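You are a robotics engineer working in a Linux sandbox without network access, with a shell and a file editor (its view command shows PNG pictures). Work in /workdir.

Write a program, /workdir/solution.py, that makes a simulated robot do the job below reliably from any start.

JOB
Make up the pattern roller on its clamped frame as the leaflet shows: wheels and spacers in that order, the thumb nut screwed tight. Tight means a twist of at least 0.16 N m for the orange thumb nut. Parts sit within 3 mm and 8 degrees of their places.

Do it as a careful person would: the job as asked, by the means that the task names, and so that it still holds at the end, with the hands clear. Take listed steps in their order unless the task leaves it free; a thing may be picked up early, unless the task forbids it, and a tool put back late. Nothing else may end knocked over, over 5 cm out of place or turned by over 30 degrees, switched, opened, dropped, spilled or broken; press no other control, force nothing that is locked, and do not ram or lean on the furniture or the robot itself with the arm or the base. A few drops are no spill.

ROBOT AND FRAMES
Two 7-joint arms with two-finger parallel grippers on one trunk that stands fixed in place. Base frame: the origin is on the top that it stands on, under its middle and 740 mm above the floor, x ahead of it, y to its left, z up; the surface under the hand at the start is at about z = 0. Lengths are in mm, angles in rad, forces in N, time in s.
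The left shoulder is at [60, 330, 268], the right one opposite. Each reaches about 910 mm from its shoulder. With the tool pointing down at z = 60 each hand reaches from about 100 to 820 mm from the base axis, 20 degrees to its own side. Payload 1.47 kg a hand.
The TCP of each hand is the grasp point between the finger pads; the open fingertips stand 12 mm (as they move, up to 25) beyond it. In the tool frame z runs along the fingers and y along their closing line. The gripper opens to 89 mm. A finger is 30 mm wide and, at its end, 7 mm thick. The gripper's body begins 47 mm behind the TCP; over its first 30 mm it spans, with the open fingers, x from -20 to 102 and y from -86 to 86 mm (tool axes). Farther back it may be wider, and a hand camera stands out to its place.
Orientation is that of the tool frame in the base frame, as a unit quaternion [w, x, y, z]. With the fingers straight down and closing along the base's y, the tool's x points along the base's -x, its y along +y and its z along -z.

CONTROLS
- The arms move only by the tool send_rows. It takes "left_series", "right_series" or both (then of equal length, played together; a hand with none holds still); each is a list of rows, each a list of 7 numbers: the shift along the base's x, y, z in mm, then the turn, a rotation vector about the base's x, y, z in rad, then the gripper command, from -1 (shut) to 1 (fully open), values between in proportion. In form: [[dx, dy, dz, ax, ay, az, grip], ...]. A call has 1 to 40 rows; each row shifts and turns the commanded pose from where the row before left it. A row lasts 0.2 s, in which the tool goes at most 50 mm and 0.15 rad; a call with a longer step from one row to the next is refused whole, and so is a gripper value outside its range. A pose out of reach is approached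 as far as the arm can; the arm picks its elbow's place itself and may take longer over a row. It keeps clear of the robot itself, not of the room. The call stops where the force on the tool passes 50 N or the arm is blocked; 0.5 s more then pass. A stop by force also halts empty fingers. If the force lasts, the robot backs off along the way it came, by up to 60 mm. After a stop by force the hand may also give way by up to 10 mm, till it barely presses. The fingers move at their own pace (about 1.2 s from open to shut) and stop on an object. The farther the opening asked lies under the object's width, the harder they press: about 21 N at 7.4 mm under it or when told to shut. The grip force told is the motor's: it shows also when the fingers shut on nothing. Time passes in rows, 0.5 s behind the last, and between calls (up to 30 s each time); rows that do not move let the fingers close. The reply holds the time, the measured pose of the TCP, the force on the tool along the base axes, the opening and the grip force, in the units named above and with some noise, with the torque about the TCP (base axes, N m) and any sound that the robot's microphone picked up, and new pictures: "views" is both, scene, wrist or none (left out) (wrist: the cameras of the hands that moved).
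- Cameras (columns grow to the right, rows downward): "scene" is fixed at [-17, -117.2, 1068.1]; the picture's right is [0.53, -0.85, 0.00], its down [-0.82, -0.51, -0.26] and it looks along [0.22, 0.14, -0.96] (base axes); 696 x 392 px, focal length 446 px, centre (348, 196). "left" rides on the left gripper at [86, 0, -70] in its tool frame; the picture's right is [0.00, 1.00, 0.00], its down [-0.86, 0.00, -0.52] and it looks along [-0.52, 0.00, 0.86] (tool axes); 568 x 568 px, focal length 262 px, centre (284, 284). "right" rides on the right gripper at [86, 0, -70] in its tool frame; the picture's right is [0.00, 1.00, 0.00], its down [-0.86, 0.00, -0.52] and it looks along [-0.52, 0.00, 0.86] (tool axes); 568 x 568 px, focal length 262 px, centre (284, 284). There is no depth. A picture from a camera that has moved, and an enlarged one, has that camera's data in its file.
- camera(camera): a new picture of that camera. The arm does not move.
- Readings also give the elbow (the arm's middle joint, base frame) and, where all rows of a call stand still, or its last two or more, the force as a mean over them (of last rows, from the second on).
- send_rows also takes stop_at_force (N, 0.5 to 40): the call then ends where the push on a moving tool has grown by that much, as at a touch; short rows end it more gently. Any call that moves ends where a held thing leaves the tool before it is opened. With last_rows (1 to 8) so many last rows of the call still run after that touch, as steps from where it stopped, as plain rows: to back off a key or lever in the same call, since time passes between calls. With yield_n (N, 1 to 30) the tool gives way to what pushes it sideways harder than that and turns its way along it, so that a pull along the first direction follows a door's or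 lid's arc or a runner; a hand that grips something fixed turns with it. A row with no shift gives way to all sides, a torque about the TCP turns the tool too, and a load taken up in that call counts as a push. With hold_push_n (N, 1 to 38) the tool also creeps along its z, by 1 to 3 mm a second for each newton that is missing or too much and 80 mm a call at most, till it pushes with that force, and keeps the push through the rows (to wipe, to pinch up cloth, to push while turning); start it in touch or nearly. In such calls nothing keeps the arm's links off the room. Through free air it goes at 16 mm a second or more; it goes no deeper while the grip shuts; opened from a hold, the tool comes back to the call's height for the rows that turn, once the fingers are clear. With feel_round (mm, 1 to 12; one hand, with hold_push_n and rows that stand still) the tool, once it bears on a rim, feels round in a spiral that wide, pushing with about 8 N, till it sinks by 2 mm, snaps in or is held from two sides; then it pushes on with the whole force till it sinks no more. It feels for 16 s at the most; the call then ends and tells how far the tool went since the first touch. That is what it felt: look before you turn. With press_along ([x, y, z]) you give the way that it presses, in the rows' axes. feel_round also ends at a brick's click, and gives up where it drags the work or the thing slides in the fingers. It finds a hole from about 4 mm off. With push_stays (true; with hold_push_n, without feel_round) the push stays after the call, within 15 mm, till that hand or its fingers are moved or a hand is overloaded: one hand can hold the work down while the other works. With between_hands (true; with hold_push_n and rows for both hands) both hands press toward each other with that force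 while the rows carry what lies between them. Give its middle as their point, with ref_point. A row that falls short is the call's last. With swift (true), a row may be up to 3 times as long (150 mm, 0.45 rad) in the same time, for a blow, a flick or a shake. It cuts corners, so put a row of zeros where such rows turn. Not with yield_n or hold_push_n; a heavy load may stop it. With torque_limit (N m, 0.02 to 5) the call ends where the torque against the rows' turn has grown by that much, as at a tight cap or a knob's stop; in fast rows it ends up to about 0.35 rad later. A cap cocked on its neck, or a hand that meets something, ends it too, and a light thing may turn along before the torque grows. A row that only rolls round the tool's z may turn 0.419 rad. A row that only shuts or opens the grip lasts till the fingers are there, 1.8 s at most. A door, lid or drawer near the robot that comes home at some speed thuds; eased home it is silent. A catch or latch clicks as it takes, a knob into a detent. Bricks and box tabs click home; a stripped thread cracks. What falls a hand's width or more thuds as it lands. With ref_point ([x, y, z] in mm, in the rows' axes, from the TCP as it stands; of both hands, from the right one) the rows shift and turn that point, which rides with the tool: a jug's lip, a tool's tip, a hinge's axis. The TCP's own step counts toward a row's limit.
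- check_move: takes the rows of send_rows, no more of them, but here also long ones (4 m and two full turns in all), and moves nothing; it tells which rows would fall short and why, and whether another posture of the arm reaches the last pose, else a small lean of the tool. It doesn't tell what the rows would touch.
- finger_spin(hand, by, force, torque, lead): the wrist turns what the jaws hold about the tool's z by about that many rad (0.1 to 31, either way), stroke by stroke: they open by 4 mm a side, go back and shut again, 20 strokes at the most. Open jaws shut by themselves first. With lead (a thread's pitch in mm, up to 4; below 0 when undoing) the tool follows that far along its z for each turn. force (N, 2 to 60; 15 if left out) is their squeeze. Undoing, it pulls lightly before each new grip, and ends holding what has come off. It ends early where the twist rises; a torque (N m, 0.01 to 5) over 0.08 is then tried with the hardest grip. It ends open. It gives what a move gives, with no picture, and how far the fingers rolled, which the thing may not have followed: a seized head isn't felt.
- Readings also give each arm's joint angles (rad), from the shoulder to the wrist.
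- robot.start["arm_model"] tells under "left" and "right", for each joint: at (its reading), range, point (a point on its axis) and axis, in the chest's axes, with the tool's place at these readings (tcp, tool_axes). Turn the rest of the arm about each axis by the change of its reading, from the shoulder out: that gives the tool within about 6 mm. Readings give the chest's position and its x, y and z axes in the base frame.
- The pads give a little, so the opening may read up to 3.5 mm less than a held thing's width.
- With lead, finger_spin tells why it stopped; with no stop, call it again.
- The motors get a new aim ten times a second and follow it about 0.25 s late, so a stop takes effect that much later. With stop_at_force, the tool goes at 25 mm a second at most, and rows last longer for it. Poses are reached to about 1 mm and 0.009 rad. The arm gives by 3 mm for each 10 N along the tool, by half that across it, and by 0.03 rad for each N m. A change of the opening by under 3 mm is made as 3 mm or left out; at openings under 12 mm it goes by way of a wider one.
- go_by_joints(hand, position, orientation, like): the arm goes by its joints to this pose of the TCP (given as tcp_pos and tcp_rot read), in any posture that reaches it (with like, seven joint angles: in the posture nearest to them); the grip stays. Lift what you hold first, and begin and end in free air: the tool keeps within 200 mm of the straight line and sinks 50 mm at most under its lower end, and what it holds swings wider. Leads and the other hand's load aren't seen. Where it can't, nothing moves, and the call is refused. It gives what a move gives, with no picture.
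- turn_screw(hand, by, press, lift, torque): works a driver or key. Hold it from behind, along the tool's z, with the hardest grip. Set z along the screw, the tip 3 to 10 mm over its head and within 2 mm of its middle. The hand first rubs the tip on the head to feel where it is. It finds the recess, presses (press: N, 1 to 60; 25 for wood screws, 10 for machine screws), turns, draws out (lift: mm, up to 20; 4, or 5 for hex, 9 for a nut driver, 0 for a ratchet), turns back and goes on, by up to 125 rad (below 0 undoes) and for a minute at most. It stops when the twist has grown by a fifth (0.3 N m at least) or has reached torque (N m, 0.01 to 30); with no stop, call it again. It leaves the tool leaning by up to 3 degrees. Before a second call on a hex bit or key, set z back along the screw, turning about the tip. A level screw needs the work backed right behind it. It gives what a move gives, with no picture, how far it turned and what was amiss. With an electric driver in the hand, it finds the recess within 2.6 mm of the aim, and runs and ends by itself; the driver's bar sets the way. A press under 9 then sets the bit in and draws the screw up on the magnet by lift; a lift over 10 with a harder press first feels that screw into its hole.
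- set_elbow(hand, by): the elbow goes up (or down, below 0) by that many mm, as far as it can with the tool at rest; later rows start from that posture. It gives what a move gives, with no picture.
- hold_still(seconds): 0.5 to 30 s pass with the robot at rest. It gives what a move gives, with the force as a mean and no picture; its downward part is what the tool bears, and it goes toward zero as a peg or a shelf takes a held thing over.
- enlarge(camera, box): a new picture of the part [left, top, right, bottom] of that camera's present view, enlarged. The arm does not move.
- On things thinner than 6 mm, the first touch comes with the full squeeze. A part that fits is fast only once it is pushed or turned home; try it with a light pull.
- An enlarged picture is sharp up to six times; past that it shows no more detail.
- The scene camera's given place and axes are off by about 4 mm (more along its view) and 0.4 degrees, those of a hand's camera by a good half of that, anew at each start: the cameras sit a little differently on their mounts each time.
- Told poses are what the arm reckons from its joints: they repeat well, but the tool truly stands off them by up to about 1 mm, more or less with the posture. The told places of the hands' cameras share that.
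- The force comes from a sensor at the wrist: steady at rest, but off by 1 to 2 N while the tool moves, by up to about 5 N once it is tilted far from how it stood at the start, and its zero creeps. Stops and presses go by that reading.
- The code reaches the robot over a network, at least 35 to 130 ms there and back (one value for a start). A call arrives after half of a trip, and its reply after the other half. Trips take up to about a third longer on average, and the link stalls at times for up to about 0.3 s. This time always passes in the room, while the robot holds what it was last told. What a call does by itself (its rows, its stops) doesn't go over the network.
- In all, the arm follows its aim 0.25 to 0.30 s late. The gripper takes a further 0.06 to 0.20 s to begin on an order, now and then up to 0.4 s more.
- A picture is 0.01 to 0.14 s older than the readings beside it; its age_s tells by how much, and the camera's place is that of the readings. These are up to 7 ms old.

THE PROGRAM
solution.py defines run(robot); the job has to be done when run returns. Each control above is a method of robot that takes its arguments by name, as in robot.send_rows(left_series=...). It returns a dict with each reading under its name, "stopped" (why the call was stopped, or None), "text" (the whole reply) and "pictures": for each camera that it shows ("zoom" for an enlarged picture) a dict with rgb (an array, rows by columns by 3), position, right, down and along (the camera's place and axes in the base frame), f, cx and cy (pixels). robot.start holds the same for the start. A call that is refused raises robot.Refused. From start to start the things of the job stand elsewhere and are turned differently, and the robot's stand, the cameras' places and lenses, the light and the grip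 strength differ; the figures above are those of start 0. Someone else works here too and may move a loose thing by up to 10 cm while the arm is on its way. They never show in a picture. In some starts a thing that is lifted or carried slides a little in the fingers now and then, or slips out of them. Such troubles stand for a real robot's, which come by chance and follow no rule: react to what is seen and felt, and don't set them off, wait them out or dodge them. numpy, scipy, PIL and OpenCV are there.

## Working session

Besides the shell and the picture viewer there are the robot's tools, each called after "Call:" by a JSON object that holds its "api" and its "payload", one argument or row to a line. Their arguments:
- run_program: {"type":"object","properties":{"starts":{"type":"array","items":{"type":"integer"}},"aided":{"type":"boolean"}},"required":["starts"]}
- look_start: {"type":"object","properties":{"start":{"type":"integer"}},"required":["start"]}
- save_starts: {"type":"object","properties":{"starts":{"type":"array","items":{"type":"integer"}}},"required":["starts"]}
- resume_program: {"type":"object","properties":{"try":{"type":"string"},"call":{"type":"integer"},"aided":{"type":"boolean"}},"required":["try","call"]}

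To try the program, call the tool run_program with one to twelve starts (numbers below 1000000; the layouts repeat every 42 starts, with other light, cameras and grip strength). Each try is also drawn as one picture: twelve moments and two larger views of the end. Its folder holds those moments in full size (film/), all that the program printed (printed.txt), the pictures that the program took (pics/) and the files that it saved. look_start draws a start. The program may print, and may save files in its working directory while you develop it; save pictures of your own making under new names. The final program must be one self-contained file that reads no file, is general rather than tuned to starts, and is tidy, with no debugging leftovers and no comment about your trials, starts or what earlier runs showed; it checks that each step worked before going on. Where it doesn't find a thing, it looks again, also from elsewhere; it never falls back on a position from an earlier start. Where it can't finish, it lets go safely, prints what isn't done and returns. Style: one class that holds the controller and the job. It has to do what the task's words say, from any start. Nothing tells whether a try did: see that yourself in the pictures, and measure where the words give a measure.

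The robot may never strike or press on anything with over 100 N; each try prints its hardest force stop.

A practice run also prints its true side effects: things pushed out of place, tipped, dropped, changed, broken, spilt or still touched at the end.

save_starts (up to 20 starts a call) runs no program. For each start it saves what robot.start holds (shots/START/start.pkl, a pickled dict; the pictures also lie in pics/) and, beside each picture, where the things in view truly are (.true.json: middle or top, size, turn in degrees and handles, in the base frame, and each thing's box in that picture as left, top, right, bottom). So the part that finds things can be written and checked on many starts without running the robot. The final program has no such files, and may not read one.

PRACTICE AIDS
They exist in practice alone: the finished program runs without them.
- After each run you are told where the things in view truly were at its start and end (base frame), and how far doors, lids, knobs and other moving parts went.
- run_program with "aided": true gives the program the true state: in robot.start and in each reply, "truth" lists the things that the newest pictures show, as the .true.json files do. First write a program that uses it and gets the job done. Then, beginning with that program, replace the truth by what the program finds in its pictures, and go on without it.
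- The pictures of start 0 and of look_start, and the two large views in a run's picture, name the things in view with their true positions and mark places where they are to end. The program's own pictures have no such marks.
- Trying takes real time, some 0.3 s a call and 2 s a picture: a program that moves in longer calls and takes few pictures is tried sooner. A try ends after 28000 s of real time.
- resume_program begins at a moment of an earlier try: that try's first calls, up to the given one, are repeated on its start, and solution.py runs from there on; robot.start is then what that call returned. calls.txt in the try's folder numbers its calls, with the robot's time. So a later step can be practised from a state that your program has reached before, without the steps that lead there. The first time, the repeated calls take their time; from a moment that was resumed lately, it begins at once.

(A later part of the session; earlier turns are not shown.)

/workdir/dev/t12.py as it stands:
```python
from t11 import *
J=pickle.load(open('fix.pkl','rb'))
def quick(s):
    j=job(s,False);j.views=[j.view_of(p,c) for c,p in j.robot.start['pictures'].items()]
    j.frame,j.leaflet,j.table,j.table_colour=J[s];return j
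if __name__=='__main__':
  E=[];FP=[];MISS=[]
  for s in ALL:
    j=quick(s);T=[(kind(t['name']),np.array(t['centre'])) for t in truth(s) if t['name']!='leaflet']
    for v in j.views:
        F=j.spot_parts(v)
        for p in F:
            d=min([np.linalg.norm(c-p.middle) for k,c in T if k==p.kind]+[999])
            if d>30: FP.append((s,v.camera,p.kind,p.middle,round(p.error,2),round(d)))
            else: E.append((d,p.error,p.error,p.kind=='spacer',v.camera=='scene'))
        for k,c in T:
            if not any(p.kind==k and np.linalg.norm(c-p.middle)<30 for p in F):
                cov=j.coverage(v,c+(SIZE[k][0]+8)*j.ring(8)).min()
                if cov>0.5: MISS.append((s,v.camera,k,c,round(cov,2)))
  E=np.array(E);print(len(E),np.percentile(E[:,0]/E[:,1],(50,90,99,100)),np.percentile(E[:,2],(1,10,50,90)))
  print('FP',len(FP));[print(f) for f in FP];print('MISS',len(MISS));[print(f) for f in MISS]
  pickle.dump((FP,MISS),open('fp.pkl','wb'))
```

```bash
cd /workdir; cat src/60_job*
```

```text
    # ------------------------------------------------------------------ the axle

    def learn_axle(self, hand):
        """Find the axle's tip, and how the camera sits on the hand, by rolling the hand over it."""
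        station = self.stations[hand]
        self.set_opening(hand, 70)
        self.bring(hand, station.postures[0])
        tip, spread, sightings = np.array([*self.frame[:2], AXLE_TOP]), 14.0, []
        for posture in self.outlooks(hand):
            self.travel(hand, posture)
            view = self.close_up(hand, tip, 12 + spread)
            found, score = self.find_tip(view, tip, spread)
            if score > 0.35:
                sightings.append((view, self.project(view, found)))
                tip, spread = found, 8.0
        if len(sightings) < 3:
            raise RuntimeError("the axle's tip is not to be seen")

        def misfits(values):
            errors = [values[2:5] / 3, values[5:] / 0.005]
            for view, pixel in sightings:
                view.position, view.axes = self.corrected(view, values[2:])
                errors.append((self.at_height(view, pixel, AXLE_TOP)[:2] - values[:2]) / 0.2)
            return np.hstack(errors)

        fit = least_squares(misfits, np.hstack([tip[:2], np.zeros(6)]), loss="soft_l1", x_scale=[1] * 5 + [0.01] * 3)
        self.mount[hand], self.frame[:2], station.foot = fit.x[2:], fit.x[:2], np.append(fit.x[:2], 0)
        self.refine_frame(self.look(hand))

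    def roll_range(self, hand, postures, most, room):
        """How far, up to most, the hand can roll back and forth from postures and keep this room."""
        ends = []
        for rolls in (np.linspace(0, -most, 13), np.linspace(0, most, 13)):
            rolled = (np.atleast_2d(postures)[:, None] + np.outer(rolls, ROLL)).reshape(-1, 7)
            free = self.clearance(hand, rolled, self.opening(hand), self.fixtures()) > room
            free &= np.abs(rolled[:, 6]) < self.arm[hand].limits[6, 1] - 0.15
            ends.append(rolls[np.argmin(np.append(free.reshape(-1, 13).all(0)[1:], False))])
        return ends

    def outlooks(self, hand):
        """Postures over the axle at two heights, rolled as widely as there is room for."""
        high, low = self.stations[hand].postures[:2]
        one, other = np.outer(self.roll_range(hand, (high, low), 1.5, 10), ROLL)
        middle = (one + other) / 2
        return [high + middle, high + one, low + one, low + middle, low + other, high + other]

    def height_on_axle(self, hand, kind, expected):
        """How high a part's underside is on the axle; None unless it shows there, about as expected."""
        radius, height = SIZE[kind]
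        middle, high = self.stations[hand].foot + (expected + height / 2) * UP, self.stations[hand].postures[0]
        self.bring(hand, high)
        for roll in (0, *self.roll_range(hand, high, 1.5, 10)):
            self.travel(hand, high + roll * ROLL)
            fit = self.find_part(self.close_up(hand, middle, radius + 10), kind, middle, UP, (0.8, 1.5, 8, 0, 0))
            if fit.score > 0.38:
                return fit.middle[2] - height / 2
        return None

    # ------------------------------------------------------------------ taking parts

    def fetch(self, kind):
        """Take a part of this kind so that it can go on the axle; tell which hand has it."""
        for hand in HANDS:
            if self.load[hand] is not None:
                self.set_down(hand)
        for _ in range(8):
            plan = self.next_grasp(kind)
            if plan.direct and self.stations[plan.hand].foot is None:
                self.learn_axle(plan.hand)
            if self.pick(plan):
                if plan.direct:
                    return plan.hand
                self.set_down(plan.hand)
        raise RuntimeError(f"the {kind} part could not be taken")

    def next_grasp(self, kind):
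        """A plan for taking a part of this kind; those that the growing stack would hem in go first."""
        for _ in range(5):
            if not self.search([kind], 12):
                self.misses.clear()
                raise RuntimeError(f"no {kind} part is to be found")
            for part in sorted(self.parts, key=lambda part: np.linalg.norm(part.middle[:2] - self.frame[:2])):
                if part.kind == kind:
                    plan = self.plan_grasp(part)
                    if plan is not None:
                        return plan
                    self.discard(part)
        raise RuntimeError(f"neither hand can get at the {kind} part")

    def forget(self, part):
        self.parts = [other for other in self.parts if other is not part]

    def discard(self, part):
        """Give up a supposed part, so that it is looked for anew."""
        self.forget(part)
        self.suspect(part.middle)
        self.misses.append(part.middle)

    def measure(self, hand, part):
        """Find a part's exact place with the camera above it; False if it is not there."""
        self.note_parts(self.look(hand))
        if not any(other is part for other in self.parts):
            return False
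        (radius, height), spread = SIZE[part.kind], min(part.error, 12) + 3
        view = self.close_up(hand, part.middle, radius + spread + 3)
        flat = self.at_height(view, self.project(view, part.middle), height / 2)
        fit = self.find_part(view, part.kind, flat, UP, (spread, spread, 0, 0, 0))
        if fit.score < 0.5 or part.kind in self.fallen:
            other = self.find_fallen(view, part)
            fit = other if other.score > fit.score + 0.05 else fit
        if fit.score < 0.42:
            self.discard(part)
            return False
        part.middle, part.up, part.error = fit.middle, fit.up, 3.0
        return True

    def begin(self, plan, opening=None):
        """Bring a hand to the start of a planned path; remember the plan if there is no way there."""
        try:
            self.bring(plan.hand, plan.postures[0], opening)
        except RuntimeError:
            self.failures.append(plan)
            raise

    def pick(self, plan):
        """Take a part as planned; False if it lies otherwise than was thought."""
        hand, part = plan.hand, plan.part

        def room(shift):
            return self.hand_room(plan.path + shift, plan.axes, plan.opening, self.fixtures() + self.loose_solids(part)).min()

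        needed = min(room(0.0), 4) - 2
        self.begin(plan, plan.opening)
        if not self.measure(hand, part):
            self.failures.append(plan)
            return False
        shift = part.middle - plan.place
        turned = abs(part.up @ plan.up) < 0.98 or (plan.direct and part.up[2] < 1)
        if turned or np.linalg.norm(shift) > 20 or room(shift) < needed:
            return False
        if all(self.glide(hand, point + shift, plan.axes, 5.0) for point in plan.path[2:]):
            middle = (part.middle - self.position(hand)) @ plan.axes * (1, 0, 1)
            self.set_opening(hand, 0)
            if abs(self.opening(hand) - 2 * SIZE[part.kind][0] + 1) < 4:
                self.forget(part)
                self.load[hand] = Record(kind=part.kind, middle=middle, tilt=self.tilt_in_hand(part, plan.axes))
            else:
                self.set_opening(hand, plan.opening)
        if self.load[hand] is None:
            self.failures.append(plan)
            part.error = 10.0
        self.glide(hand, plan.path[0] + shift, plan.axes, 15.0)
        return self.load[hand] is not None

    def inspect_load(self, hand):
        """Find how the part sits in the fingers; False if that cannot be made out."""
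        load, position, axes = self.load[hand], self.position(hand), self.axes(hand)
        middle, up = position + axes @ load.middle, axes @ self.turned(1, -load.tilt) @ -UP
        view = self.close_up(hand, middle, SIZE[load.kind][0] + 12)
        for spread in ((4, 2, 4, 0.12, 0), (12, 2, 12, 0.5, 0)):
            fit = self.find_part(view, load.kind, middle, up, spread)
            if fit.score > 0.52:
                shift = (fit.middle - middle) @ axes * (1, 0, 1)
                tilt = np.arctan2(fit.up @ axes[:, 0], -fit.up @ axes[:, 2]) - load.tilt
                trust = 0.5 if np.linalg.norm(shift) < 2.5 and abs(tilt) < 0.05 else 1.0
                load.middle, load.tilt = load.middle + trust * shift, load.tilt + trust * tilt
                return True
        return False

    def set_down(self, hand):
        """Put the held part on a free place of the table."""
        plan, kind = self.plan_relay(hand), self.load[hand].kind
        self.begin(plan)
        if self.glide(hand, plan.path[-1] + 12 * UP, plan.axes, 4.0):
            self.glide(hand, plan.path[-1] - 3 * UP, plan.axes, 3.0)
        self.load[hand] = None
        self.set_opening(hand, plan.opening)
        self.parts.append(self.lying_at(kind, plan.place, 15.0))
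        self.glide(hand, plan.path[0], plan.axes, 15.0)

    # ------------------------------------------------------------------ building the roller

    def load_foot(self, hand):
        """The middle of the underside of a part that is held upright."""
        load = self.load[hand]
        return self.position(hand) + self.axes(hand) @ load.middle - SIZE[load.kind][1] / 2 * UP

    def lower_load(self, hand, height, guard=8.0):
        """Move the load, upright on the axle's line, till its underside is at a height."""
        station, load = self.stations[hand], self.load[hand]
        axes = station.axes @ self.turned(1, load.tilt)
        return self.glide(hand, station.foot + (height + SIZE[load.kind][1] / 2) * UP - axes @ load.middle, axes, guard)

    def slip_on(self, hand):
        """Bring the held part's hole down over the axle's tip; tell whether it went on."""
        station, load = self.stations[hand], self.load[hand]
        depth = 3.5 if load.kind == "nut" else 8.0
        self.bring(hand, station.postures[0])
        for _ in range(3):
            if not self.inspect_load(hand) or abs(load.tilt) > 0.15 or abs(load.middle[0]) > 10:
                return False
            if all(self.lower_load(hand, AXLE_TOP + height) for height in (22, 11, 4)):
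                self.lower_load(hand, AXLE_TOP - 10, 4.0 if load.kind == "nut" else 9.0)
                if self.load_foot(hand)[2] > AXLE_TOP - 8:
                    self.rows(hand, np.zeros((5, 6)), hold_push_n=7, feel_round=5, press_along=[0, 0, -1])
                if self.load_foot(hand)[2] < AXLE_TOP - depth:
                    return True
            self.glide(hand, self.position(hand) + 30 * UP, guard=15.0)
        return False

    def let_down(self, hand):
        """Carry the threaded part as far down the axle as the hand goes, and let go."""
        load, position = self.load[hand], self.position(hand)
        lowest = max(self.stack_top() - 2 + position[2] - self.load_foot(hand)[2], AXLE_TOP - PALM + 4)
        self.glide(hand, np.append(position[:2], min(lowest, position[2])), guard=8.0)
        self.load[hand] = None
        self.set_opening(hand, 2 * SIZE[load.kind][0] + 20)

    def start_nut(self, hand):
        """Give the nut on the axle's tip a first turn, so that its thread takes, and let go."""
        _, ahead = self.roll_range(hand, self.posture(hand), 1.0, 5)
        step = np.array([0, 0, -PITCH / (2 * np.pi), 0, 0, -1]) * max(ahead, 0.1) / 8
        self.rows(hand, [step] * 8, torque_limit=0.12, ref_point=(self.load_foot(hand) - self.position(hand)).tolist())
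        self.load[hand] = None
        self.set_opening(hand, NUT_OPENING)

    def leave_axle(self, hand):
        """Draw a hand that is at the axle straight up and off it."""
        position = self.position(hand)
        if np.linalg.norm(position[:2] - self.frame[:2]) < 30 and position[2] < AXLE_TOP + 60:
            self.glide(hand, np.append(position[:2], AXLE_TOP + 65), guard=15.0)

    def add(self, kind):
        """Put a part on the axle and see that it is there."""
        expected, allowed = (AXLE_TOP - 7, 7) if kind == "nut" else (self.stack_top(), 5)
        for _ in range(6):
            hand = None
            try:
                hand = self.fetch(kind)
                if self.slip_on(hand):
                    (self.start_nut if kind == "nut" else self.let_down)(hand)
                    self.leave_axle(hand)
            except RuntimeError as trouble:
                print(f"Trouble: {trouble}.")
                self.back_off()
            if hand is not None and self.load[hand] is None:
                height = self.height_on_axle(hand, kind, expected)
                if height is not None and abs(height - expected) < allowed:
                    return
                self.suspect(self.frame)
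            self.fallen.add(kind)
        raise RuntimeError(f"the {kind} part could not be put on the axle")

    def tighten(self):
        """Run the nut down its thread, and see and feel that it is tight."""
        hand = max(self.stations, key=self.spinning_room)
        station, seat, twist = self.stations[hand], AXLE_TOP - THREAD_LENGTH, 0.0
        if station.foot is None:
            self.learn_axle(hand)
        for _ in range(5):
            height = self.height_on_axle(hand, "nut", seat + 3)
            if height is None:
                raise RuntimeError("the nut is not on the axle")
            if twist > 1.2 * TIGHT and height < seat + 2.5:
                print(f"The nut took a twist of {twist:.2f} N m.")
                return
            self.bring(hand, station.postures[0], NUT_OPENING)
            if self.glide(hand, station.foot + (height + 27) * UP, station.axes, 5.0):
                twist = self.feel_twist(hand) if self.spin_nut(hand) else 0.0
            self.set_opening(hand, NUT_OPENING)
            self.leave_axle(hand)
        raise RuntimeError("the nut did not get tight")

    def spinning_room(self, hand):
        """The least room, up to what is ample, that a hand has while it rolls over the axle."""
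        station = self.stations[hand]
        rolls = np.linspace(min(station.postures[1, 6], -0.3), 2.8, 25) - station.postures[1, 6]
        room = self.clearance(hand, station.postures[1] + np.outer(rolls, ROLL), NUT_OPENING, self.fixtures(),
                              other=self.rest[self.partner(hand)])
        return min(room.min(), 8) - station.cost

    def spin_nut(self, hand):
        """Spin the nut between the open fingers down the thread; tell whether something stopped it."""
        left = 2 * np.pi * (THREAD_LENGTH - 3) / PITCH
        for _ in range(12):
            reply = self.call("finger_spin", hand=hand, by=float(np.clip(left, 1, 31)), lead=PITCH, torque=1.4 * TIGHT)
            left -= reply["fingers rolled"]
            if reply["stopped"] or left < 1:
                break
        return bool(reply["stopped"])

    def feel_twist(self, hand):
        """Grip the nut and urge it on in small steps; tell the twist that it withstands."""
        unloaded, twist = self.state[hand + "_ft_torque"][2], 0.0
        self.set_opening(hand, 0)
        for _ in range(40):
            if twist < 1.3 * TIGHT:
                self.rows(hand, [(0, 0, 0, 0, 0, -0.015), np.zeros(6), np.zeros(6)])
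                twist = max(twist, self.state[hand + "_ft_torque"][2] - unloaded)
        return twist

    def back_off(self):
        """After a mishap: open empty fingers and get clear of the axle."""
        for hand in HANDS:
            if self.load[hand] is None and self.opening(hand) < 40:
                self.set_opening(hand, 45)
            if self.frame is not None:
                self.leave_axle(hand)

    def withdraw(self):
        """Put down what is still held and raise both arms clear of the work."""
        steps = [self.back_off]
        steps += [partial(self.set_down, hand) for hand in HANDS if self.load[hand] is not None]
        for step in steps + [partial(self.park, hand) for hand in HANDS]:
            try:
                step()
            except (RuntimeError, self.robot.Refused) as trouble:
                print(f"Trouble while withdrawing: {trouble}.")

    def build(self):
        """The job from first to last."""
        order = self.survey()
        sequence = [kind for wheel in order for kind in (wheel, "spacer")][:-1]
        self.search(sequence + ["nut"], 6)
        self.stations = self.plan_stations()
        self.learn_axle(min(self.stations, key=lambda hand: self.stations[hand].cost))
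        for kind in sequence:
            self.add(kind)
            self.stack.append(kind)
        self.add("nut")
        self.tighten()

    def run(self):
        try:
            self.build()
            print(f"Done: the axle holds {', '.join(self.stack)} and the tight nut.")
        except (RuntimeError, self.robot.Refused) as trouble:
            print(f"Not done: {trouble}.  The axle holds {', '.join(self.stack) or 'nothing'}; the nut is not known to be tight.")
        self.withdraw()


def run(robot):
    RollerJob(robot).run()
```

```bash
cd /workdir; cat src/30_wide* src/40_close*
```

```text
    # ------------------------------------------------------------------ pictures

    def view_of(self, picture, camera):
        """A picture with its camera's pose, corrected by what is known of the mount."""
        axes = np.array([picture["right"], picture["down"], picture["along"]], float).T
        view = Record(camera=camera, rgb=picture["rgb"], f=picture["f"], masks=None,
                      centre=np.array([picture["cx"], picture["cy"]]) - 0.5,
                      half=np.array(picture["rgb"].shape[1::-1]) / 2,
                      told=(np.array(picture["position"], float), axes), robot=self.robot_spheres())
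        view.position, view.axes = self.corrected(view, self.mount[camera])
        return view

    def lens_of(self, hand):
        """A hand's camera as it is told to sit on the tool."""
        view, axes = self.view_of(self.robot.start["pictures"][hand], hand), self.axes(hand)
        view.told = ((view.told[0] - self.position(hand)) @ axes, axes.T @ view.told[1])
        return view

    def view_from(self, hand, posture):
        """The view, without a picture, that a hand's camera has in a posture."""
        lens = self.lens[hand]
        origins, axes = self.links(hand, posture)
        middles, radii, _ = self.body(hand, posture, self.opening(hand))
        place, turn = self.corrected(lens, self.mount[hand])
        return Record(camera=hand, f=lens.f, centre=lens.centre, half=lens.half, robot=(middles[0], radii),
                      position=origins[0, 7] + axes[0, 7] @ place, axes=axes[0, 7] @ turn)

    def look(self, camera):
        return self.view_of(self.call("camera", camera=camera)["pictures"][camera], camera)

    @staticmethod
    def corrected(view, mount):
        """Place and axes of a camera that is shifted and turned by mount in its own axes."""
        position, axes = view.told
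        return position + axes @ mount[:3], axes @ Rotation.from_rotvec(mount[3:]).as_matrix()

    @staticmethod
    def project(view, points):
        """Pixel coordinates of points; those behind the camera land far outside the picture."""
        local = (np.asarray(points, float) - view.position) @ view.axes
        pixels = view.centre + view.f * local[..., :2] / np.maximum(local[..., 2:], 1.0)
        return np.where(local[..., 2:] > 1.0, pixels, -1e4)

    @staticmethod
    def at_height(view, pixels, height):
        """Where the rays through pixels meet a level plane."""
        flat = (np.asarray(pixels, float) - view.centre) / view.f
        rays = np.concatenate([flat, np.ones_like(flat[..., :1])], -1) @ view.axes.T
        return view.position + rays * (height - view.position[2]) / np.minimum(rays[..., 2:], -1e-3)

    def sample(self, view, image, points):
        """Values of an image where points appear in it, NaN outside."""
        pixels = self.project(view, points).astype(np.float32)
        grid = pixels.reshape(-1, pixels.shape[-2], 2)
        values = cv2.remap(image, grid, None, cv2.INTER_LINEAR, borderValue=(np.nan,) * 4)
        return values.reshape(pixels.shape[:-1] + image.shape[2:])

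    @staticmethod
    def shades(view):
        """Per pixel: log of red over green, log of green over blue, brightest channel."""
        smooth = cv2.GaussianBlur(view.rgb.astype(np.float32), (0, 0), 0.8) + 2.0
        red, green, blue = np.log(smooth).transpose(2, 0, 1)
        return red - green, green - blue, smooth.max(2)

    def learn_table_colour(self, camera):
        """Take the commonest beige on the table's plane as this camera's colour reference."""
        grid = np.stack(np.meshgrid(np.arange(0, 700, 6.0), np.arange(-450, 450, 6.0), [0.0]), -1)
        found = np.concatenate([
            self.sample(view, cv2.blur(np.dstack(self.shades(view)), (5, 5)), grid[:, :, 0]).reshape(-1, 3)
            for view in self.views if view.camera == camera])
        found = found[found[:, 2] > 60]
        counts, reds, yellows = np.histogram2d(found[:, 0], found[:, 1], (40, 50), ((-0.16, 0.24), (-0.08, 0.42)))
        counts = cv2.GaussianBlur(counts, (0, 0), 1.5)
        peaks = np.argwhere((counts == cv2.dilate(counts, np.ones((7, 7)))) & (counts > 0.25 * counts.max()))
        red, yellow = peaks[np.argmax(peaks[:, 1])]
        self.table_colour[camera] = (reds[red] + 0.005, yellows[yellow] + 0.005)

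    def masks(self, view):
        """Which pixels have the colour of what, judged against the table top."""
        if view.masks is None:
            red, yellow, light = self.shades(view)
            red, yellow = red - self.table_colour[view.camera][0], yellow - self.table_colour[view.camera][1]
            beige = (np.abs(red) < 0.06) & (np.abs(yellow) < 0.07) & (light > 55)
            usual = np.median(light[beige]) if beige.sum() > 200 else 130.0
            weight = (beige & (light > 0.6 * usual)).astype(np.float32)
            around = (cv2.blur(weight * light, (101, 101)) + 0.02 * usual) / (cv2.blur(weight, (101, 101)) + 0.02)
            level = light / around
            golden = red + 0.15 * yellow > 0.23
            view.masks = {
                "table": beige & (level > 0.6),
                "paper": (np.abs(red) < 0.1) & (yellow < -0.06) & (yellow > -0.3) & (level > 1.0),
                "wood": (red > 0.15) & (red < 0.36) & (yellow > 0.0) & (yellow < 0.4) & (level > 0.3),
                "olive": (red > -0.2) & (yellow > 0.4) & ~golden,
                "red": (red > 0.55) & (yellow < 0.1),
                "nut": (red > 0.36) & (red < 0.8) & (yellow > 0.1),
                "yellow": (red < 0.35) & (yellow > 0.7) & golden,
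                "green": (red < -0.35) & (yellow > 0.15),
                "blue": (red < -0.22) & (yellow < -0.35),
                "black": (np.abs(red) < 0.2) & (yellow > -0.45) & (yellow < 0.2) & (level < 0.42),
                "grey": (np.abs(red) < 0.13) & (yellow > -0.45) & (yellow < -0.06) & (level < 0.72),
            }
            view.masks["spacer"] = view.masks["black"] | view.masks["grey"]
            view.masks["wheel"] = np.any([view.masks[wheel] for wheel in WHEELS], 0)
        return view.masks

    def evidence(self, views, colour, points, blur):
        """The share of the views that show a colour at each of the points."""
        total, count = 0.0, 0.0
        for view in views:
            mask = cv2.GaussianBlur(self.masks(view)[colour].astype(np.float32), (0, 0), blur)
            values = self.sample(view, mask, points)
            total, count = total + np.nan_to_num(values), count + np.isfinite(values)
        return total / np.maximum(count, 1)

    # ------------------------------------------------------------------ the fixed things

    @staticmethod
    def placed(pose, points):
        """Points given in the axes of a thing that stands at pose (x, y, yaw)."""
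        return np.asarray(points, float) @ Rotation.from_rotvec(pose[2] * UP).as_matrix().T + [*pose[:2], 0]

    @staticmethod
    def on_sheet(places):
        """Places on the leaflet's sheet as points in the leaflet's axes."""
        across, up = np.asarray(places, float).T
        return np.stack([across, up * np.sin(SHEET_LEAN), up * np.cos(SHEET_LEAN)], -1)

    def find_pattern(self, pattern):
        """Pose and score of a thing, given as rows of (colour, weight, points at one height)."""
        step, reach = 6.0, 50
        xs, ys = np.arange(-300, 1200, step), np.arange(-900, 900, step)
        maps = [weight / len(points) * self.evidence(self.views, colour, np.stack(np.broadcast_arrays(
            xs[:, None], ys, points[0][2]), -1), 1.5) for colour, weight, points in pattern]
        best = (-np.inf, None)
        for yaw in np.arange(0, 2 * np.pi, 0.05):
            score = 0.0
            for layer, (_, _, points) in zip(maps, pattern):
                for i, j in np.rint(self.placed((0, 0, yaw), points)[:, :2] / step).astype(int) + reach:
                    score = score + layer[i:len(xs) - 2 * reach + i, j:len(ys) - 2 * reach + j]
            i, j = np.unravel_index(np.argmax(score), score.shape)
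            best = max(best, (score[i, j], (xs[i + reach], ys[j + reach], yaw)))
        layers = [(view, 0.3 if view.camera == "scene" else 1.0, {
            colour: cv2.GaussianBlur(self.masks(view)[colour].astype(np.float32), (0, 0), 2.0)
            for colour, _, _ in pattern}) for view in self.views]

        def misfit(pose):
            return -sum(trust * weight * np.nan_to_num(self.sample(view, images[colour], self.placed(pose, points))).mean()
                        for view, trust, images in layers for colour, weight, points in pattern)

        simplex = np.array(best[1]) + np.vstack([np.zeros(3), np.diag([6, 6, 0.04])])
        fit = minimize(misfit, best[1], method="Nelder-Mead",
                       options={"initial_simplex": simplex, "xatol": 0.2, "fatol": 1e-3, "maxfev": 120})
        return fit.x, best[0] / sum(weight for _, weight, _ in pattern if weight > 0)

    def find_frame(self):
        """The clamp by its wooden board and post and the roller's olive handle."""
        along = np.arange(-30, 171, 20)
        return self.find_pattern((
            ("wood", 1.0, [(x, y, 12) for x in along for y in (-29, 29)] + [(-39, y, 12) for y in (-15, 0, 15)] * 2),
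            ("wood", -0.7, [(x, y, 3) for x in along[:7] for y in (-45, 45)] + [(-54, y, 3) for y in (-20, 0, 20)] * 2),
            ("olive", 1.0, [(x, 0, 93) for x in (82, 92, 102, 112, 122, 180)]),
            ("olive", -0.3, [(x, 0, 93) for x in (45, 55, 65)]),
            ("wood", 0.5, [(x, y, 116) for x in (142, 154) for y in (-12, 0, 12)])))

    def find_leaflet(self):
        """The leaflet by its white sheet and the layout of the pictures on it."""
        rows = (("wheel", 1.0, (-65, -45, 133, 153), 233), ("wheel", 1.0, (-63, -43, 137, 157), 147),
                ("wheel", 0.5, (-62, 64, 88), 52), ("olive", 1.0, (-10, 10, 135, 160, 185), 48),
                ("olive", 0.3, (-150, -125), 222), ("paper", 0.5, (-195, -110, 10, 110, 195), 20),
                ("paper", 0.3, (-195, -110, -10, 90, 195), 135), ("paper", 0.2, (60, 120, 190), 285),
                ("paper", -0.3, (-180, -90, 0, 90, 180), -12))
        return self.find_pattern([(colour, weight, self.on_sheet([(u, up) for u in across]))
                                  for colour, weight, across, up in rows])

    def read_order(self):
        """The wheels in the order of the leaflet's steps, or None while that is not clear."""
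        patch = np.array([(u, v) for u in range(-16, 17, 4) for v in range(-9, 10, 3)])
        points = np.array([self.placed(self.leaflet, self.on_sheet(patch + place)) for place in WHEEL_PICTURES])
        seen = np.array([self.evidence(self.views, wheel, points, 0.5).mean(1) for wheel in WHEELS])
        order = seen.argmax(0)
        clear = len(set(order)) == len(WHEELS) and np.all(seen.max(0) > 0.08 + 0.7 * seen.sum(0))
        return [WHEELS[i] for i in order] if clear else None

    def find_table(self):
        """The table top: its yaw, with y towards the wall behind the leaflet, and its extent."""
        step = 6.0
        grid = np.stack(np.broadcast_arrays(np.arange(-500, 1400, step)[:, None], np.arange(-1100, 1100, step), 0.0), -1)
        top = (self.evidence(self.views, "table", grid, 2.0) > 0.3).astype(np.uint8)
        top = cv2.morphologyEx(top, cv2.MORPH_OPEN, np.ones((9, 9)))
        _, labels, stats, _ = cv2.connectedComponentsWithStats(cv2.dilate(top, np.ones((7, 7))))
        points = grid[(labels == 1 + np.argmax(stats[1:, 4])) & (top > 0)]
        ahead = self.frame[2] + np.pi * (np.cos(self.frame[2] - self.leaflet[2]) < 0)
        behind_leaflet = self.placed((0, 0, -ahead), self.placed(self.leaflet, (0, 200, 0)))[1]
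        edges = np.arange(behind_leaflet, behind_leaflet + 500, 2.0)
        best = (0.0, ahead, behind_leaflet + 50)
        for yaw in ahead + np.arange(-0.12, 0.121, 0.01):
            depths = np.sort(self.placed((0, 0, -yaw), points)[:, 1])
            before, at, beyond = (np.searchsorted(depths, edges + shift) for shift in (-18, 0, 18))
            fall = (at - before) - (beyond - at)
            best = max(best, (fall.max(), yaw, edges[np.argmax(fall)]))
        _, yaw, wall = best
        feet = self.placed((0, 0, -yaw), [self.arm[hand].shoulder for hand in HANDS])[:, :2]
        low, high = np.percentile(self.placed((0, 0, -yaw), points)[:, :2], (0.5, 99.5), axis=0)
        return Record(yaw=yaw, low=np.minimum(low, feet.min(0) - 100),
                      high=np.maximum((high[0], wall), feet.max(0) + (100, 140)))

    @staticmethod
    def ring(count):
        """Evenly spread unit vectors in the level plane."""
        angles = np.arange(count) * 2 * np.pi / count
        return np.stack([np.cos(angles), np.sin(angles), 0 * angles], -1)
    # ------------------------------------------------------------------ close looks

    def close_up(self, hand, point, radius):
        """An enlarged picture of what a hand's camera sees round a point."""
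        view = self.view_from(hand, self.posture(hand))
        half = np.clip(1.15 * radius * view.f / ((point - view.position) @ view.axes[:, 2]), 45, 200)
        middle = np.clip(self.project(view, point), half, 2 * view.half - half)
        box = np.rint(np.hstack([middle - half, middle + half])).astype(int).tolist()
        return self.view_of(self.call("enlarge", camera=hand, box=box)["pictures"]["zoom"], hand)

    def edge_strength(self, view, gradients, lines):
        """How well sets of lines in space (set, line, point) lie on the edges of a picture."""
        pixels = self.project(view, lines)
        along = np.diff(pixels, axis=2).reshape(len(lines), -1, 2)
        along /= np.linalg.norm(along, axis=-1, keepdims=True) + 1e-9
        middles = (pixels[:, :, 1:] + pixels[:, :, :-1]).reshape(len(lines), -1, 2).astype(np.float32) / 2
        by_x, by_y = (cv2.remap(gradient, middles, None, cv2.INTER_LINEAR) for gradient in gradients)
        across = np.linalg.norm(by_x * along[..., 1:] - by_y * along[..., :1], axis=-1)
        lengthwise = np.linalg.norm(by_x * along[..., :1] + by_y * along[..., 1:], axis=-1)
        return (np.maximum(across - lengthwise, 0) / (across + 0.08)).mean(1)

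    def fit_outline(self, view, outline, spread, point):
        """The values, within spread of zero, that lay outline(values) best on a picture's edges.

        Random trials close in on them while the picture is blurred less and less.  Their score
        is told too.
        """
        scale = view.f / np.linalg.norm(point - view.position)
        image = np.log(view.rgb.astype(np.float32) + 12)
        trials = self.random.uniform(-1, 1, (6000, len(spread))) * spread
        for blur in (0.6, 0.6, 0.5, 0.5, 0.4, 0.4, 0.3, 0.3, 0.25, 0.2, 0.2, 0.2, 0.2):
            sigma = max(blur * scale, 1.0)
            smooth = cv2.GaussianBlur(image, (0, 0), sigma)
            gradients = [cv2.Sobel(smooth, -1, *order, scale=sigma / 3) for order in ((1, 0), (0, 1))]
            scores = self.edge_strength(view, gradients, outline(trials))
            best = trials[np.argsort(-scores)[:int(100 * blur)]]
            picks = self.random.integers(0, len(best), (3, 600))
            trials = np.vstack([best, best[picks[0] // 2] + 0.6 * (best[picks[1]] - best[picks[2]])
                                + self.random.normal(0, blur ** 2 / 16, (600, len(spread))) * spread])
            trials = np.clip(trials, -spread, spread)
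        return best[0], scores.max()

    @staticmethod
    def arcs(edges, phase=0.0):
        """Points along arcs round the z axis, given as in EDGES; phase turns their lobes."""
        radius, lobes, height, first, last = np.array(edges, float).T[:, :, None]
        angles = first + (last - first) * np.linspace(0, 1, 17)
        radii = radius + lobes * np.cos(8 * angles - phase)
        return np.stack([radii * np.cos(angles), radii * np.sin(angles), height + 0 * radii], -1)

    @staticmethod
    def facing(view, point, up=UP):
        """Axes at a point with z along up and x towards the camera."""
        sideways = np.cross(up, view.position - point)
        sideways /= np.linalg.norm(sideways)
        return np.array([np.cross(sideways, up), sideways, up]).T

    def find_tip(self, view, guess, spread):
        """Where a close-up shows the axle's tip, taken to be as high as guess, and the score."""
        rounds = self.arcs(((3.05, 0, 0, -3.14, 0), (3.05, 0, 0, 0, 3.14), (AXLE_RADIUS, 0, -THREAD_LENGTH, -1.2, 1.2)))
        sides = [np.linspace((0, y, -2.5), (0, y, -24), 17) for y in (-AXLE_RADIUS, AXLE_RADIUS)]
        lines = guess + np.vstack([rounds, sides]) @ self.facing(view, guess).T
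        shift, score = self.fit_outline(view, lambda shifts: lines + shifts[:, None, None], spread * (1 - UP), guess)
        return guess + shift, score

    def find_part(self, view, kind, middle, up, spread):
        """A part's pose in a close-up: its middle, its axis, and the score.

        spread tells how far it may be from the guess: towards the camera, sideways, along its
        axis, and leaning towards the camera and sideways.
        """
        radius, height = SIZE[kind]
        side = np.sign(up @ (view.position - middle))
        axes = self.facing(view, middle, side * up)
        edges = EDGES["overturned nut" if kind == "nut" and side < 0 else kind]

        def turns(values):
            return axes @ self.turned(1, values[..., 3]) @ self.turned(0, values[..., 4])

        def outline(values):
            lines = self.arcs(edges, values[:, 5, None, None]) - height / 2 * UP
            return lines @ turns(values)[:, None].swapaxes(2, 3) + (middle + values[:, :3] @ axes.T)[:, None, None]

        values, score = self.fit_outline(view, outline, np.append(spread, 4.0 * (kind == "nut")), middle)
        return Record(middle=middle + axes @ values[:3], up=side * turns(values)[:, 2], score=score)

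    def find_fallen(self, view, part):
        """The pose of a part that may stand on its rim, be overturned, or lean or lie on something."""
        kind, pixel = part.kind, self.project(view, part.middle)
        solids = self.fixtures() + self.loose_solids(part)
        propped = self.distances(part.middle[None], solids)[0] < SIZE[kind][0] + 12
        leans = [(0.0, 1), (np.pi / 2, 12)] + [(0.45, 6), (1.05, 8)] * bool(propped)
        ups = np.vstack([np.sin(lean) * self.ring(count) + np.cos(lean) * UP for lean, count in leans])
        ups = np.vstack([ups, -ups[ups[:, 2] > 0.1]])
        if kind != "nut":
            ups = ups[ups @ (view.position - part.middle) > 0]
        fits = [self.find_part(view, kind, self.at_height(view, pixel, self.rise(kind, up[2]) + propped * BOARD_TOP / 2),
                               up, (6, 6, 6, 0.35, 0.35)) for up in ups]
        fits = [self.find_part(view, kind, fit.middle, fit.up, (3, 3, 3, 0.1, 0.1))
                for fit in sorted(fits, key=lambda fit: -fit.score)[:4]]
        best = max(fits, key=lambda fit: fit.score)
        if abs(best.up[2]) > (0.99 if propped else 0.7):
            best.up = np.sign(best.up[2]) * UP
        rise, floors = self.rise(kind, best.up[2]), np.array([0.0, BOARD_TOP, SIZE["red"][1]])
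        middles = np.array([self.at_height(view, self.project(view, best.middle), floor + rise) for floor in floors])
        middles = middles[(floors == 0) | (self.distances(middles - rise * UP, solids) < 0)]
        best.middle = middles[np.argmin(np.abs(middles[:, 2] - best.middle[2]))]
        return best

    def refine_frame(self, view):
        """Turn the frame's model about the axle until the board's edges fit a picture."""
        (middle, _, _), (length, width, half), _ = FRAME_SOLIDS[0]
        lines = np.array([np.linspace((middle + start * length, side * width, 2 * half),
                                      (middle + end * length, side * width, 2 * half), 17)
                          for side in (-1, 1) for start, end in ((-0.9, 0), (0, 0.9))])

        def outline(turns):
            return lines @ self.turned(2, self.frame[2] + turns).swapaxes(2, 3) + [*self.frame[:2], 0]

        turn, score = self.fit_outline(view, outline, np.array([0.08]), np.array([*self.frame[:2], 0]))
        if score > 0.25:
            self.frame[2] += turn[0]
```

```bash
cd /workdir; cat src/50_survey*; cat dev/t28.py dev/mk.py dev/drop.py dev/trace.py
```

```text
    # ------------------------------------------------------------------ looking round

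    def survey(self):
        """Find the frame, the leaflet and the parts; tell the order in which the wheels go on."""
        self.views = [self.view_of(picture, camera) for camera, picture in self.robot.start["pictures"].items()]
        self.find_fixtures()
        for hand in HANDS:
            self.park(hand)
        self.views += [self.look(camera) for camera in self.mount]
        for _ in range(10):
            before = self.frame
            self.find_fixtures()
            if self.table is None:
                points = self.spots
                weights = np.prod([1 - 0.8 * self.coverage(view, points) for view in self.views], 0)
            elif len(self.views) < 7 or before is None or np.linalg.norm((self.frame - before) * (1, 1, 150)) > 15:
                points, weights = self.placed(self.frame, (68, 0, 30) + self.ring(24) * (150, 80, 0)), np.ones(24)
            elif self.read_order() is None:
                points = self.placed(self.leaflet, self.on_sheet(WHEEL_PICTURES) - (0, 15, 0))
                weights = self.random.uniform(size=len(points))
            else:
                break
            self.views.append(self.look_at(points, weights))
        else:
            raise RuntimeError("the frame and the leaflet's steps could not be made out")
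        self.spots = self.spots[self.table_margin(self.spots) > 0]
        self.unseen = np.ones(len(self.spots))
        for view in self.views:
            self.note_parts(view)
        return self.read_order()

    def find_fixtures(self):
        """Fit the frame, the leaflet and the table to all the survey's pictures so far."""
        for camera in self.mount:
            self.learn_table_colour(camera)
        self.frame, self.leaflet = (pose if score > 0.33 else None for pose, score in (self.find_frame(), self.find_leaflet()))
        self.table = None if self.frame is None or self.leaflet is None else self.find_table()
        self.rest = {hand: self.choose_rest(hand) for hand in HANDS}

    def coverage(self, view, points):
        """For each point, the chance that a small thing there would be noticed in a view."""
        grain = np.linalg.norm(points - view.position, axis=-1) / view.f
        return self.in_sight(view, points, self.fixtures()) * np.clip(1.3 - grain / 3.5, 0, 0.97)

    def look_at(self, points, weights):
        """Bring a hand's camera to where it shows the most of some weighted points, and look."""
        points = points[self.random.choice(len(points), 400, p=weights / weights.sum())]
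        lowest = 250 if self.table is not None else SHEET_HEIGHT + 50
        choices = []
        for hand in HANDS:
            heading, tilt, distance, swing = self.random.uniform(
                (0, -0.3, 180, -0.6), (2 * np.pi, 1.0, 520, 0.6), (len(points), 4)).T
            axes = self.pointing(heading, tilt)
            places = points - distance[:, None] * (axes @ (-0.2, 0, 1)) - axes @ (70, 0, 0)
            postures = self.solve(hand, places, axes, swing)
            postures = postures[np.isfinite(postures[:, 0]) & (places[:, 2] > lowest)]
            free = self.clearance(hand, postures, self.opening(hand), self.fixtures(), self.load[hand],
                                  other=self.rest[self.partner(hand)])
            choices += [(self.coverage(self.view_from(hand, posture), points).mean()
                         * np.exp(-0.02 * np.abs(posture - self.posture(hand)).sum()), hand, posture)
                        for posture in postures[free > 35]]
        if not choices:
            raise RuntimeError("there is no room to look from")
        _, hand, posture = max(choices, key=lambda choice: choice[0])
        self.bring(hand, posture)
        return self.look(hand)

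    def search(self, kinds, looks):
        """Look over the table until parts of these kinds are known; tell whether they are."""
        def known():
            return all(sum(part.kind == kind for part in self.parts) >= kinds.count(kind) for kind in kinds)

        for camera in [*self.mount] + [None] * looks:
            if not known():
                self.note_parts(self.look(camera) if camera else self.look_at(self.spots + 10 * UP, self.unseen + 1e-4))
        return known()

    def suspect(self, place):
        """Take the table as unseen again, above all round a place."""
        distances = np.linalg.norm(self.spots[:, :2] - place[:2], axis=1)
        self.unseen = np.maximum(self.unseen, 0.05 + np.exp(-(distances / 180) ** 2))

    # ------------------------------------------------------------------ the loose parts

    @staticmethod
    def lying_at(kind, place, error):
        """A part that lies flat on a place, known to within an error."""
        return Record(kind=kind, middle=place + SIZE[kind][1] / 2 * UP, up=UP, error=error)

    def silhouette(self, view, kind, middle, extra=0.0):
        """The outline in pixels that a part has when it lies flat with its middle at a point."""
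        radius, height = SIZE[kind]
        rims = middle + np.vstack([(radius + extra) * self.ring(16) + side * height / 2 * UP for side in (-1, 1)])
        return cv2.convexHull(self.project(view, rims).astype(np.float32))

    def blobs(self, view, colour):
        """The compact patches of a colour in a picture: their outlines, areas and middles."""
        mask = cv2.morphologyEx(self.masks(view)[colour].astype(np.uint8), cv2.MORPH_CLOSE, np.ones((3, 3)))
        for contour in cv2.findContours(mask, cv2.RETR_EXTERNAL, cv2.CHAIN_APPROX_SIMPLE)[0]:
            corners = contour + np.array([(0.5, 0), (0, 0.5), (-0.5, 0), (0, -0.5)])
            outline = cv2.convexHull(corners.reshape(-1, 2).astype(np.float32))
            moments = cv2.moments(outline)
            if 25 < moments["m00"] < 2.5 * cv2.contourArea(contour):
                yield outline, moments["m00"], np.array([moments["m10"], moments["m01"]]) / moments["m00"]

    def as_part(self, view, kind, blob, solids):
        """A patch of colour as a part, if size and shape agree; one that fell may look otherwise."""
        (radius, height), (outline, area, pixel) = SIZE[kind], blob
        floors, enough = ((0, BOARD_TOP), 0.35) if kind in self.fallen else ((0,), 0.5)
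        for floor in floors:
            middle = self.at_height(view, pixel, floor + height / 2)
            distance = np.linalg.norm(middle - view.position)
            if distance > 4 * view.f or self.table_margin(middle) < 0:
                return None
            expected = self.silhouette(view, kind, middle)
            shared = cv2.intersectConvexConvex(outline, expected)[0]
            match = shared / (area + cv2.contourArea(expected) - shared)
            if (match > enough and self.in_sight(view, middle + height / 2 * UP, solids)[0]
                    and self.distances(middle[None], solids + self.pedestals())[0] > 0):
                return Record(kind=kind, middle=middle, up=UP, error=2 + 0.012 * distance + 1.5 * radius * (1 - match))
        return None

    def spot_parts(self, view):
        """The loose parts that a picture shows, but for places where closer looks found none."""
        solids = self.fixtures()
        found = [self.as_part(view, kind, blob, solids)
                 for kind, colour in (*zip(SIZE, SIZE), ("spacer", "black"), ("spacer", "grey"))
                 for blob in self.blobs(view, colour)]
        found = [part for part in found if part is not None
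                 and sum(np.linalg.norm(miss - part.middle) < 20 for miss in self.misses) < 2]
        found.sort(key=lambda part: part.error)
        return [part for rank, part in enumerate(found)
                if all(np.linalg.norm(other.middle - part.middle) > 18 for other in found[:rank])]

    def is_gone(self, view, part):
        """Whether a picture clearly shows that a part is not where it was."""
        region = np.zeros(view.rgb.shape[:2], np.uint8)
        if self.coverage(view, part.middle + (SIZE[part.kind][0] + part.error) * self.ring(8)).min() < 0.5:
            return False
        cv2.fillConvexPoly(region, self.silhouette(view, part.kind, part.middle, part.error).astype(np.int32), 1)
        coloured = self.masks(view)[part.kind][region > 0].sum()
        return coloured < 0.25 * cv2.contourArea(self.silhouette(view, part.kind, part.middle))

    def note_parts(self, view):
        """Bring the list of loose parts up to date with a picture."""
        found, kept = self.spot_parts(view), []
        for part in sorted(self.parts, key=lambda part: part.error):
            apart = [np.linalg.norm(other.middle - part.middle) - other.error - part.error
                     if other.kind == part.kind else np.inf for other in found]
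            if min(apart, default=np.inf) < SIZE[part.kind][0]:
                again = found.pop(np.argmin(apart))
                if again.error < part.error or min(apart) > 0:
                    part.middle, part.up, part.error = again.middle, again.up, again.error
            elif self.is_gone(view, part):
                self.suspect(part.middle)
                continue
            kept.append(part)
        self.parts = kept + found
        self.unseen *= 1 - self.coverage(view, self.spots + 10 * UP)
from t12 import *
import copy
class Fake(RollerJob):
    def posture(s,h): return s.q[h]
    def opening(s,h): return s.w[h]
def setup(s,rng=None):
    j=quick(s);j.__class__=Fake;j.w={h:70. for h in HANDS};j.q={h:PARKED for h in HANDS}
    j.parts=[Record(kind=kind(t['name']),middle=np.array(t['centre']),up=UP,error=3) for t in truth(s) if t['name']!='leaflet']
    j.rest={h:j.choose_rest(h) for h in HANDS};j.q=dict(j.rest);j.stations=j.plan_stations()
    j.spots=j.spots[j.table_margin(j.spots)>0];j.unseen=np.zeros(len(j.spots));j.views=[]
    if rng is not None:
        for p in j.parts:
            for _ in range(100):
                m=p.middle+np.append(rng.uniform(-90,90,2),0)
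                if j.table_margin(m)>40 and j.distances(m[None],j.fixtures()+j.pedestals()+j.loose_solids(p))[0]>SIZE[p.kind][0]+5: p.middle=m;break
    return j
def snapshot(j):
    d=copy.deepcopy({k:v for k,v in j.__dict__.items() if k not in('robot','state','lens','spots','unseen')});return d
def thaw(d):
    j=Fake.__new__(Fake);j.__dict__.update(copy.deepcopy(d));return j
if __name__=='__main__':
  seed=int(sys.argv[1]);Q=[]
  for s in range(42):
    t0=time.time();j=setup(s,np.random.default_rng(s+seed) if seed else None);o=f'{s}'
    def go(h,q,tag):
        global o
        for hh,qq in((j.partner(h),j.rest[j.partner(h)]),(h,q)):
            if np.allclose(j.q[hh],qq): continue
            way=j.route(hh,qq,22)
            if way is None: Q.append((f'{s} {tag} {hh}',snapshot(j),hh,qq));o+=f' [{tag} {hh[0]}]'
            j.trail[hh]+=way or [qq];j.q[hh]=qq
    for k in 'green spacer red spacer blue spacer yellow nut'.split():
        P=sorted([p for p in j.parts if p.kind==k],key=lambda p:np.linalg.norm(p.middle[:2]-j.frame[:2]))
        if P:
            p=j.plan_grasp(P[0])
            if p is None: o+=f' NOPLAN {k} {P[0].middle}'
            else:
                h=p.hand;j.w[h]=p.opening;go(h,p.postures[0],k+' to');j.forget(P[0])
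                j.load[h]=Record(kind=k,middle=(P[0].middle-p.path[-1])@p.axes,tilt=j.tilt_in_hand(P[0],p.axes));j.w[h]=2*SIZE[k][0]
                try: go(h,j.stations[h].postures[0] if p.direct else j.plan_relay(h).postures[0],k+' from')
                except RuntimeError: o+=f' NORELAY {k}'
                j.load[h]=None
        j.stack+=[k]*(k!='nut')
    print(o,round(time.time()-t0),flush=True)
  pickle.dump(Q,open(f'hard{seed}.pkl','wb'))
import glob,sys
def source(): return ''.join(open(f).read()+('\n' if i and not open(f).read().endswith('\n\n') and f!=sorted(glob.glob('/workdir/src/[0-9]*.py'))[-1] else '') for i,f in enumerate(sorted(glob.glob('/workdir/src/[0-9]*.py'))))
if __name__=='__main__':
    s=source()
    for extra in sys.argv[1:]: s+='\n\n'+open(f'/workdir/dev/{extra}.py').read()
    compile(s,'solution.py','exec')
    open('/workdir/solution.py','w').write(s)
    print(len(s.splitlines()),'lines')
# practice only: let go of parts in mid-air to exercise the recovery
DROP=Record(left={},rng=None)
_swing=RollerJob.swing_to
def _slip_on(self,hand,_orig=RollerJob.slip_on):
    if DROP.rng is None: DROP.rng=np.random.default_rng(int(abs(self.frame[0]*1000+self.frame[1]*77))%100000)
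    key=len(self.stack)
    if DROP.left.setdefault(key,DROPS.get(key,0))>0:
        DROP.left[key]-=1;r=DROP.rng;kind=self.load[hand].kind
        for _ in range(3000):
            near=r.uniform()<0.5
            p=self.placed(self.frame,(r.uniform(-60,110),r.uniform(-70,70),0)) if near else self.frame*(1,1,0)+np.append(r.uniform(-200,200,2),0)
            if self.table_margin(p)<130: continue
            p=p+r.uniform(70,200)*UP
            q=self.solve(hand,p,self.pointing(r.uniform(0,6.28),r.uniform(-0.6,1.1)))
            if np.isfinite(q[0]) and self.clearance(hand,q,self.opening(hand),self.fixtures()+self.loose_solids(),self.load[hand],other=self.rest[self.partner(hand)])[0]>15 and self.distances((p*(1,1,0)+10*UP)[None],self.pedestals())[0]>60: break
        self.bring(hand,q);log('## DROP',kind,p)
        self.load[hand]=None;self.set_opening(hand,80);self.suspect(p);self.call('hold_still',seconds=2)
        raise RuntimeError(f'practice drop of {kind}')
    return _orig(self,hand)
RollerJob.slip_on=_slip_on
DROPS={0:1,1:1,2:1,3:1,4:1,5:1,6:1,7:2}
import time, pickle
np.set_printoptions(precision=2,suppress=True,linewidth=200)
LOG=open('log.txt','w')
def log(*a):
    print(*a,file=LOG,flush=True)
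_call=RollerJob.call
def call(self,control,**k):
    self.ncall=getattr(self,'ncall',0)+1
    try: r=_call(self,control,**k)
    except self.robot.Refused as e:
        log(self.ncall,control,'REFUSED',e);raise
    h=k.get('hand') or ('left' if 'left_series' in k else 'right' if 'right_series' in k else None)
    extra={a:b for a,b in r.items() if a not in('text','pictures','truth','chest position','chest axes','t') and not a.startswith(('left_','right_')) and 'joints allow' not in a and b is not None}
    opts={a:b for a,b in k.items() if not a.endswith('series') and a not in('hand','position','orientation','like')}
    if h and 'left_tcp_pos' in r:
        aim=np.sum(k[h+'_series'],0)[[0,1,2,5]] if h+'_series' in k else ''
        dq=round(np.abs(np.array(k['like'])-r[h+'_joint angles']).max(),2) if 'like' in k else ''
        log(self.ncall,r['t'],control,h[0],opts,aim,dq,'->',self.position(h),'F',r[h+'_force'],'Tz',r[h+'_ft_torque'][2],'w',r[h+'_gripper_width'],r[h+'_grip_force'],str(extra)[:400] if extra else '')
    else:
        self.npic=getattr(self,'npic',0)+1
        log(self.ncall,control,opts,str(extra)[:200] if extra else '')
    if 'truth' in r: self.truth=r['truth']
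    return r
RollerJob.call=call
def wrap(name,show=lambda r,s,a:r):
    f=getattr(RollerJob,name)
    def g(self,*a,**k):
        t=time.process_time()
        try: r=f(self,*a,**k)
        except Exception as e:
            log('##',name,'RAISED',repr(e));raise
        log('##',name,[x for x in a if isinstance(x,str)] or [x.kind for x in a if hasattr(x,'kind')],show(r,self,a),f'{time.process_time()-t:.1f}s')
        return r
    setattr(RollerJob,name,g)
def showplan(p,*_): return None if p is None else f"{p.hand} cost {p.cost:.1f} {getattr(p,'direct','')} at {p.place} tilt {np.arcsin(p.axes[2,0]):.2f} lean {np.arcsin(p.axes[2,1]):.2f} head {np.arctan2(p.axes[1,0],p.axes[0,0]):.2f} open {p.opening} q {p.postures[0]}"
def truths(s,kind):
    return [(t['centre'],t['tilt']) for t in getattr(s,'truth',[]) if {'black':'spacer','orange':'nut'}.get(t['name'].split()[0],t['name'].split()[0])==kind]
wrap('plan_grasp',showplan);wrap('plan_relay',showplan);wrap('find_tip');wrap('pick');wrap('slip_on');wrap('height_on_axle');wrap('spin_nut');wrap('feel_twist');wrap('spinning_room');wrap('roll_range');wrap('look_at',lambda *a:'')
wrap('route',lambda r,*_:r and len(r))
wrap('find_part',lambda r,s,a:(r.middle,r.up,round(float(r.score),2),'guess',a[2],truths(s,a[1])))
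_ff=RollerJob.find_fallen
def ff(self,*a):
    global LOG
    keep=LOG;LOG=open('/dev/null','w')
    try: return _ff(self,*a)
    finally: LOG=keep
RollerJob.find_fallen=ff
wrap('find_fallen',lambda r,s,a:(r.middle,r.up,round(float(r.score),2),'guess',a[1].middle,truths(s,a[1].kind)))
wrap('find_frame');wrap('find_leaflet');wrap('refine_frame',lambda r,s,a:s.frame);wrap('survey')
wrap('inspect_load',lambda r,s,a:(r,s.load[a[0]]))
wrap('note_parts',lambda r,s,a:(a[0].camera,' '.join(f'{p.kind}({p.middle[0]:.0f},{p.middle[1]:.0f})~{p.error:.0f}' for p in s.parts),round(s.unseen.sum())))
wrap('learn_axle',lambda r,s,a:(s.stations[a[0]].foot,s.mount[a[0]][:3],s.mount[a[0]][3:]*1000))
def checkpoint(name):
    f=getattr(RollerJob,name)
    def g(self,*a,**k):
        d={x:y for x,y in self.__dict__.items() if x not in('robot','state')}
        d['views']=[]
        d['lens']={h:Record(**{**v.__dict__,'rgb':None}) for h,v in d['lens'].items()}
        pickle.dump(d,open(f'state_{getattr(self,"ncall",0)}.pkl','wb'));log('== checkpoint',getattr(self,'ncall',0),name,a)
        return f(self,*a,**k)
    setattr(RollerJob,name,g)
checkpoint('add');checkpoint('tighten')
def restore(robot,path):
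    j=RollerJob.__new__(RollerJob);j.__dict__.update(pickle.load(open(path,'rb')));j.robot=robot;j.state=robot.start
    return j
```

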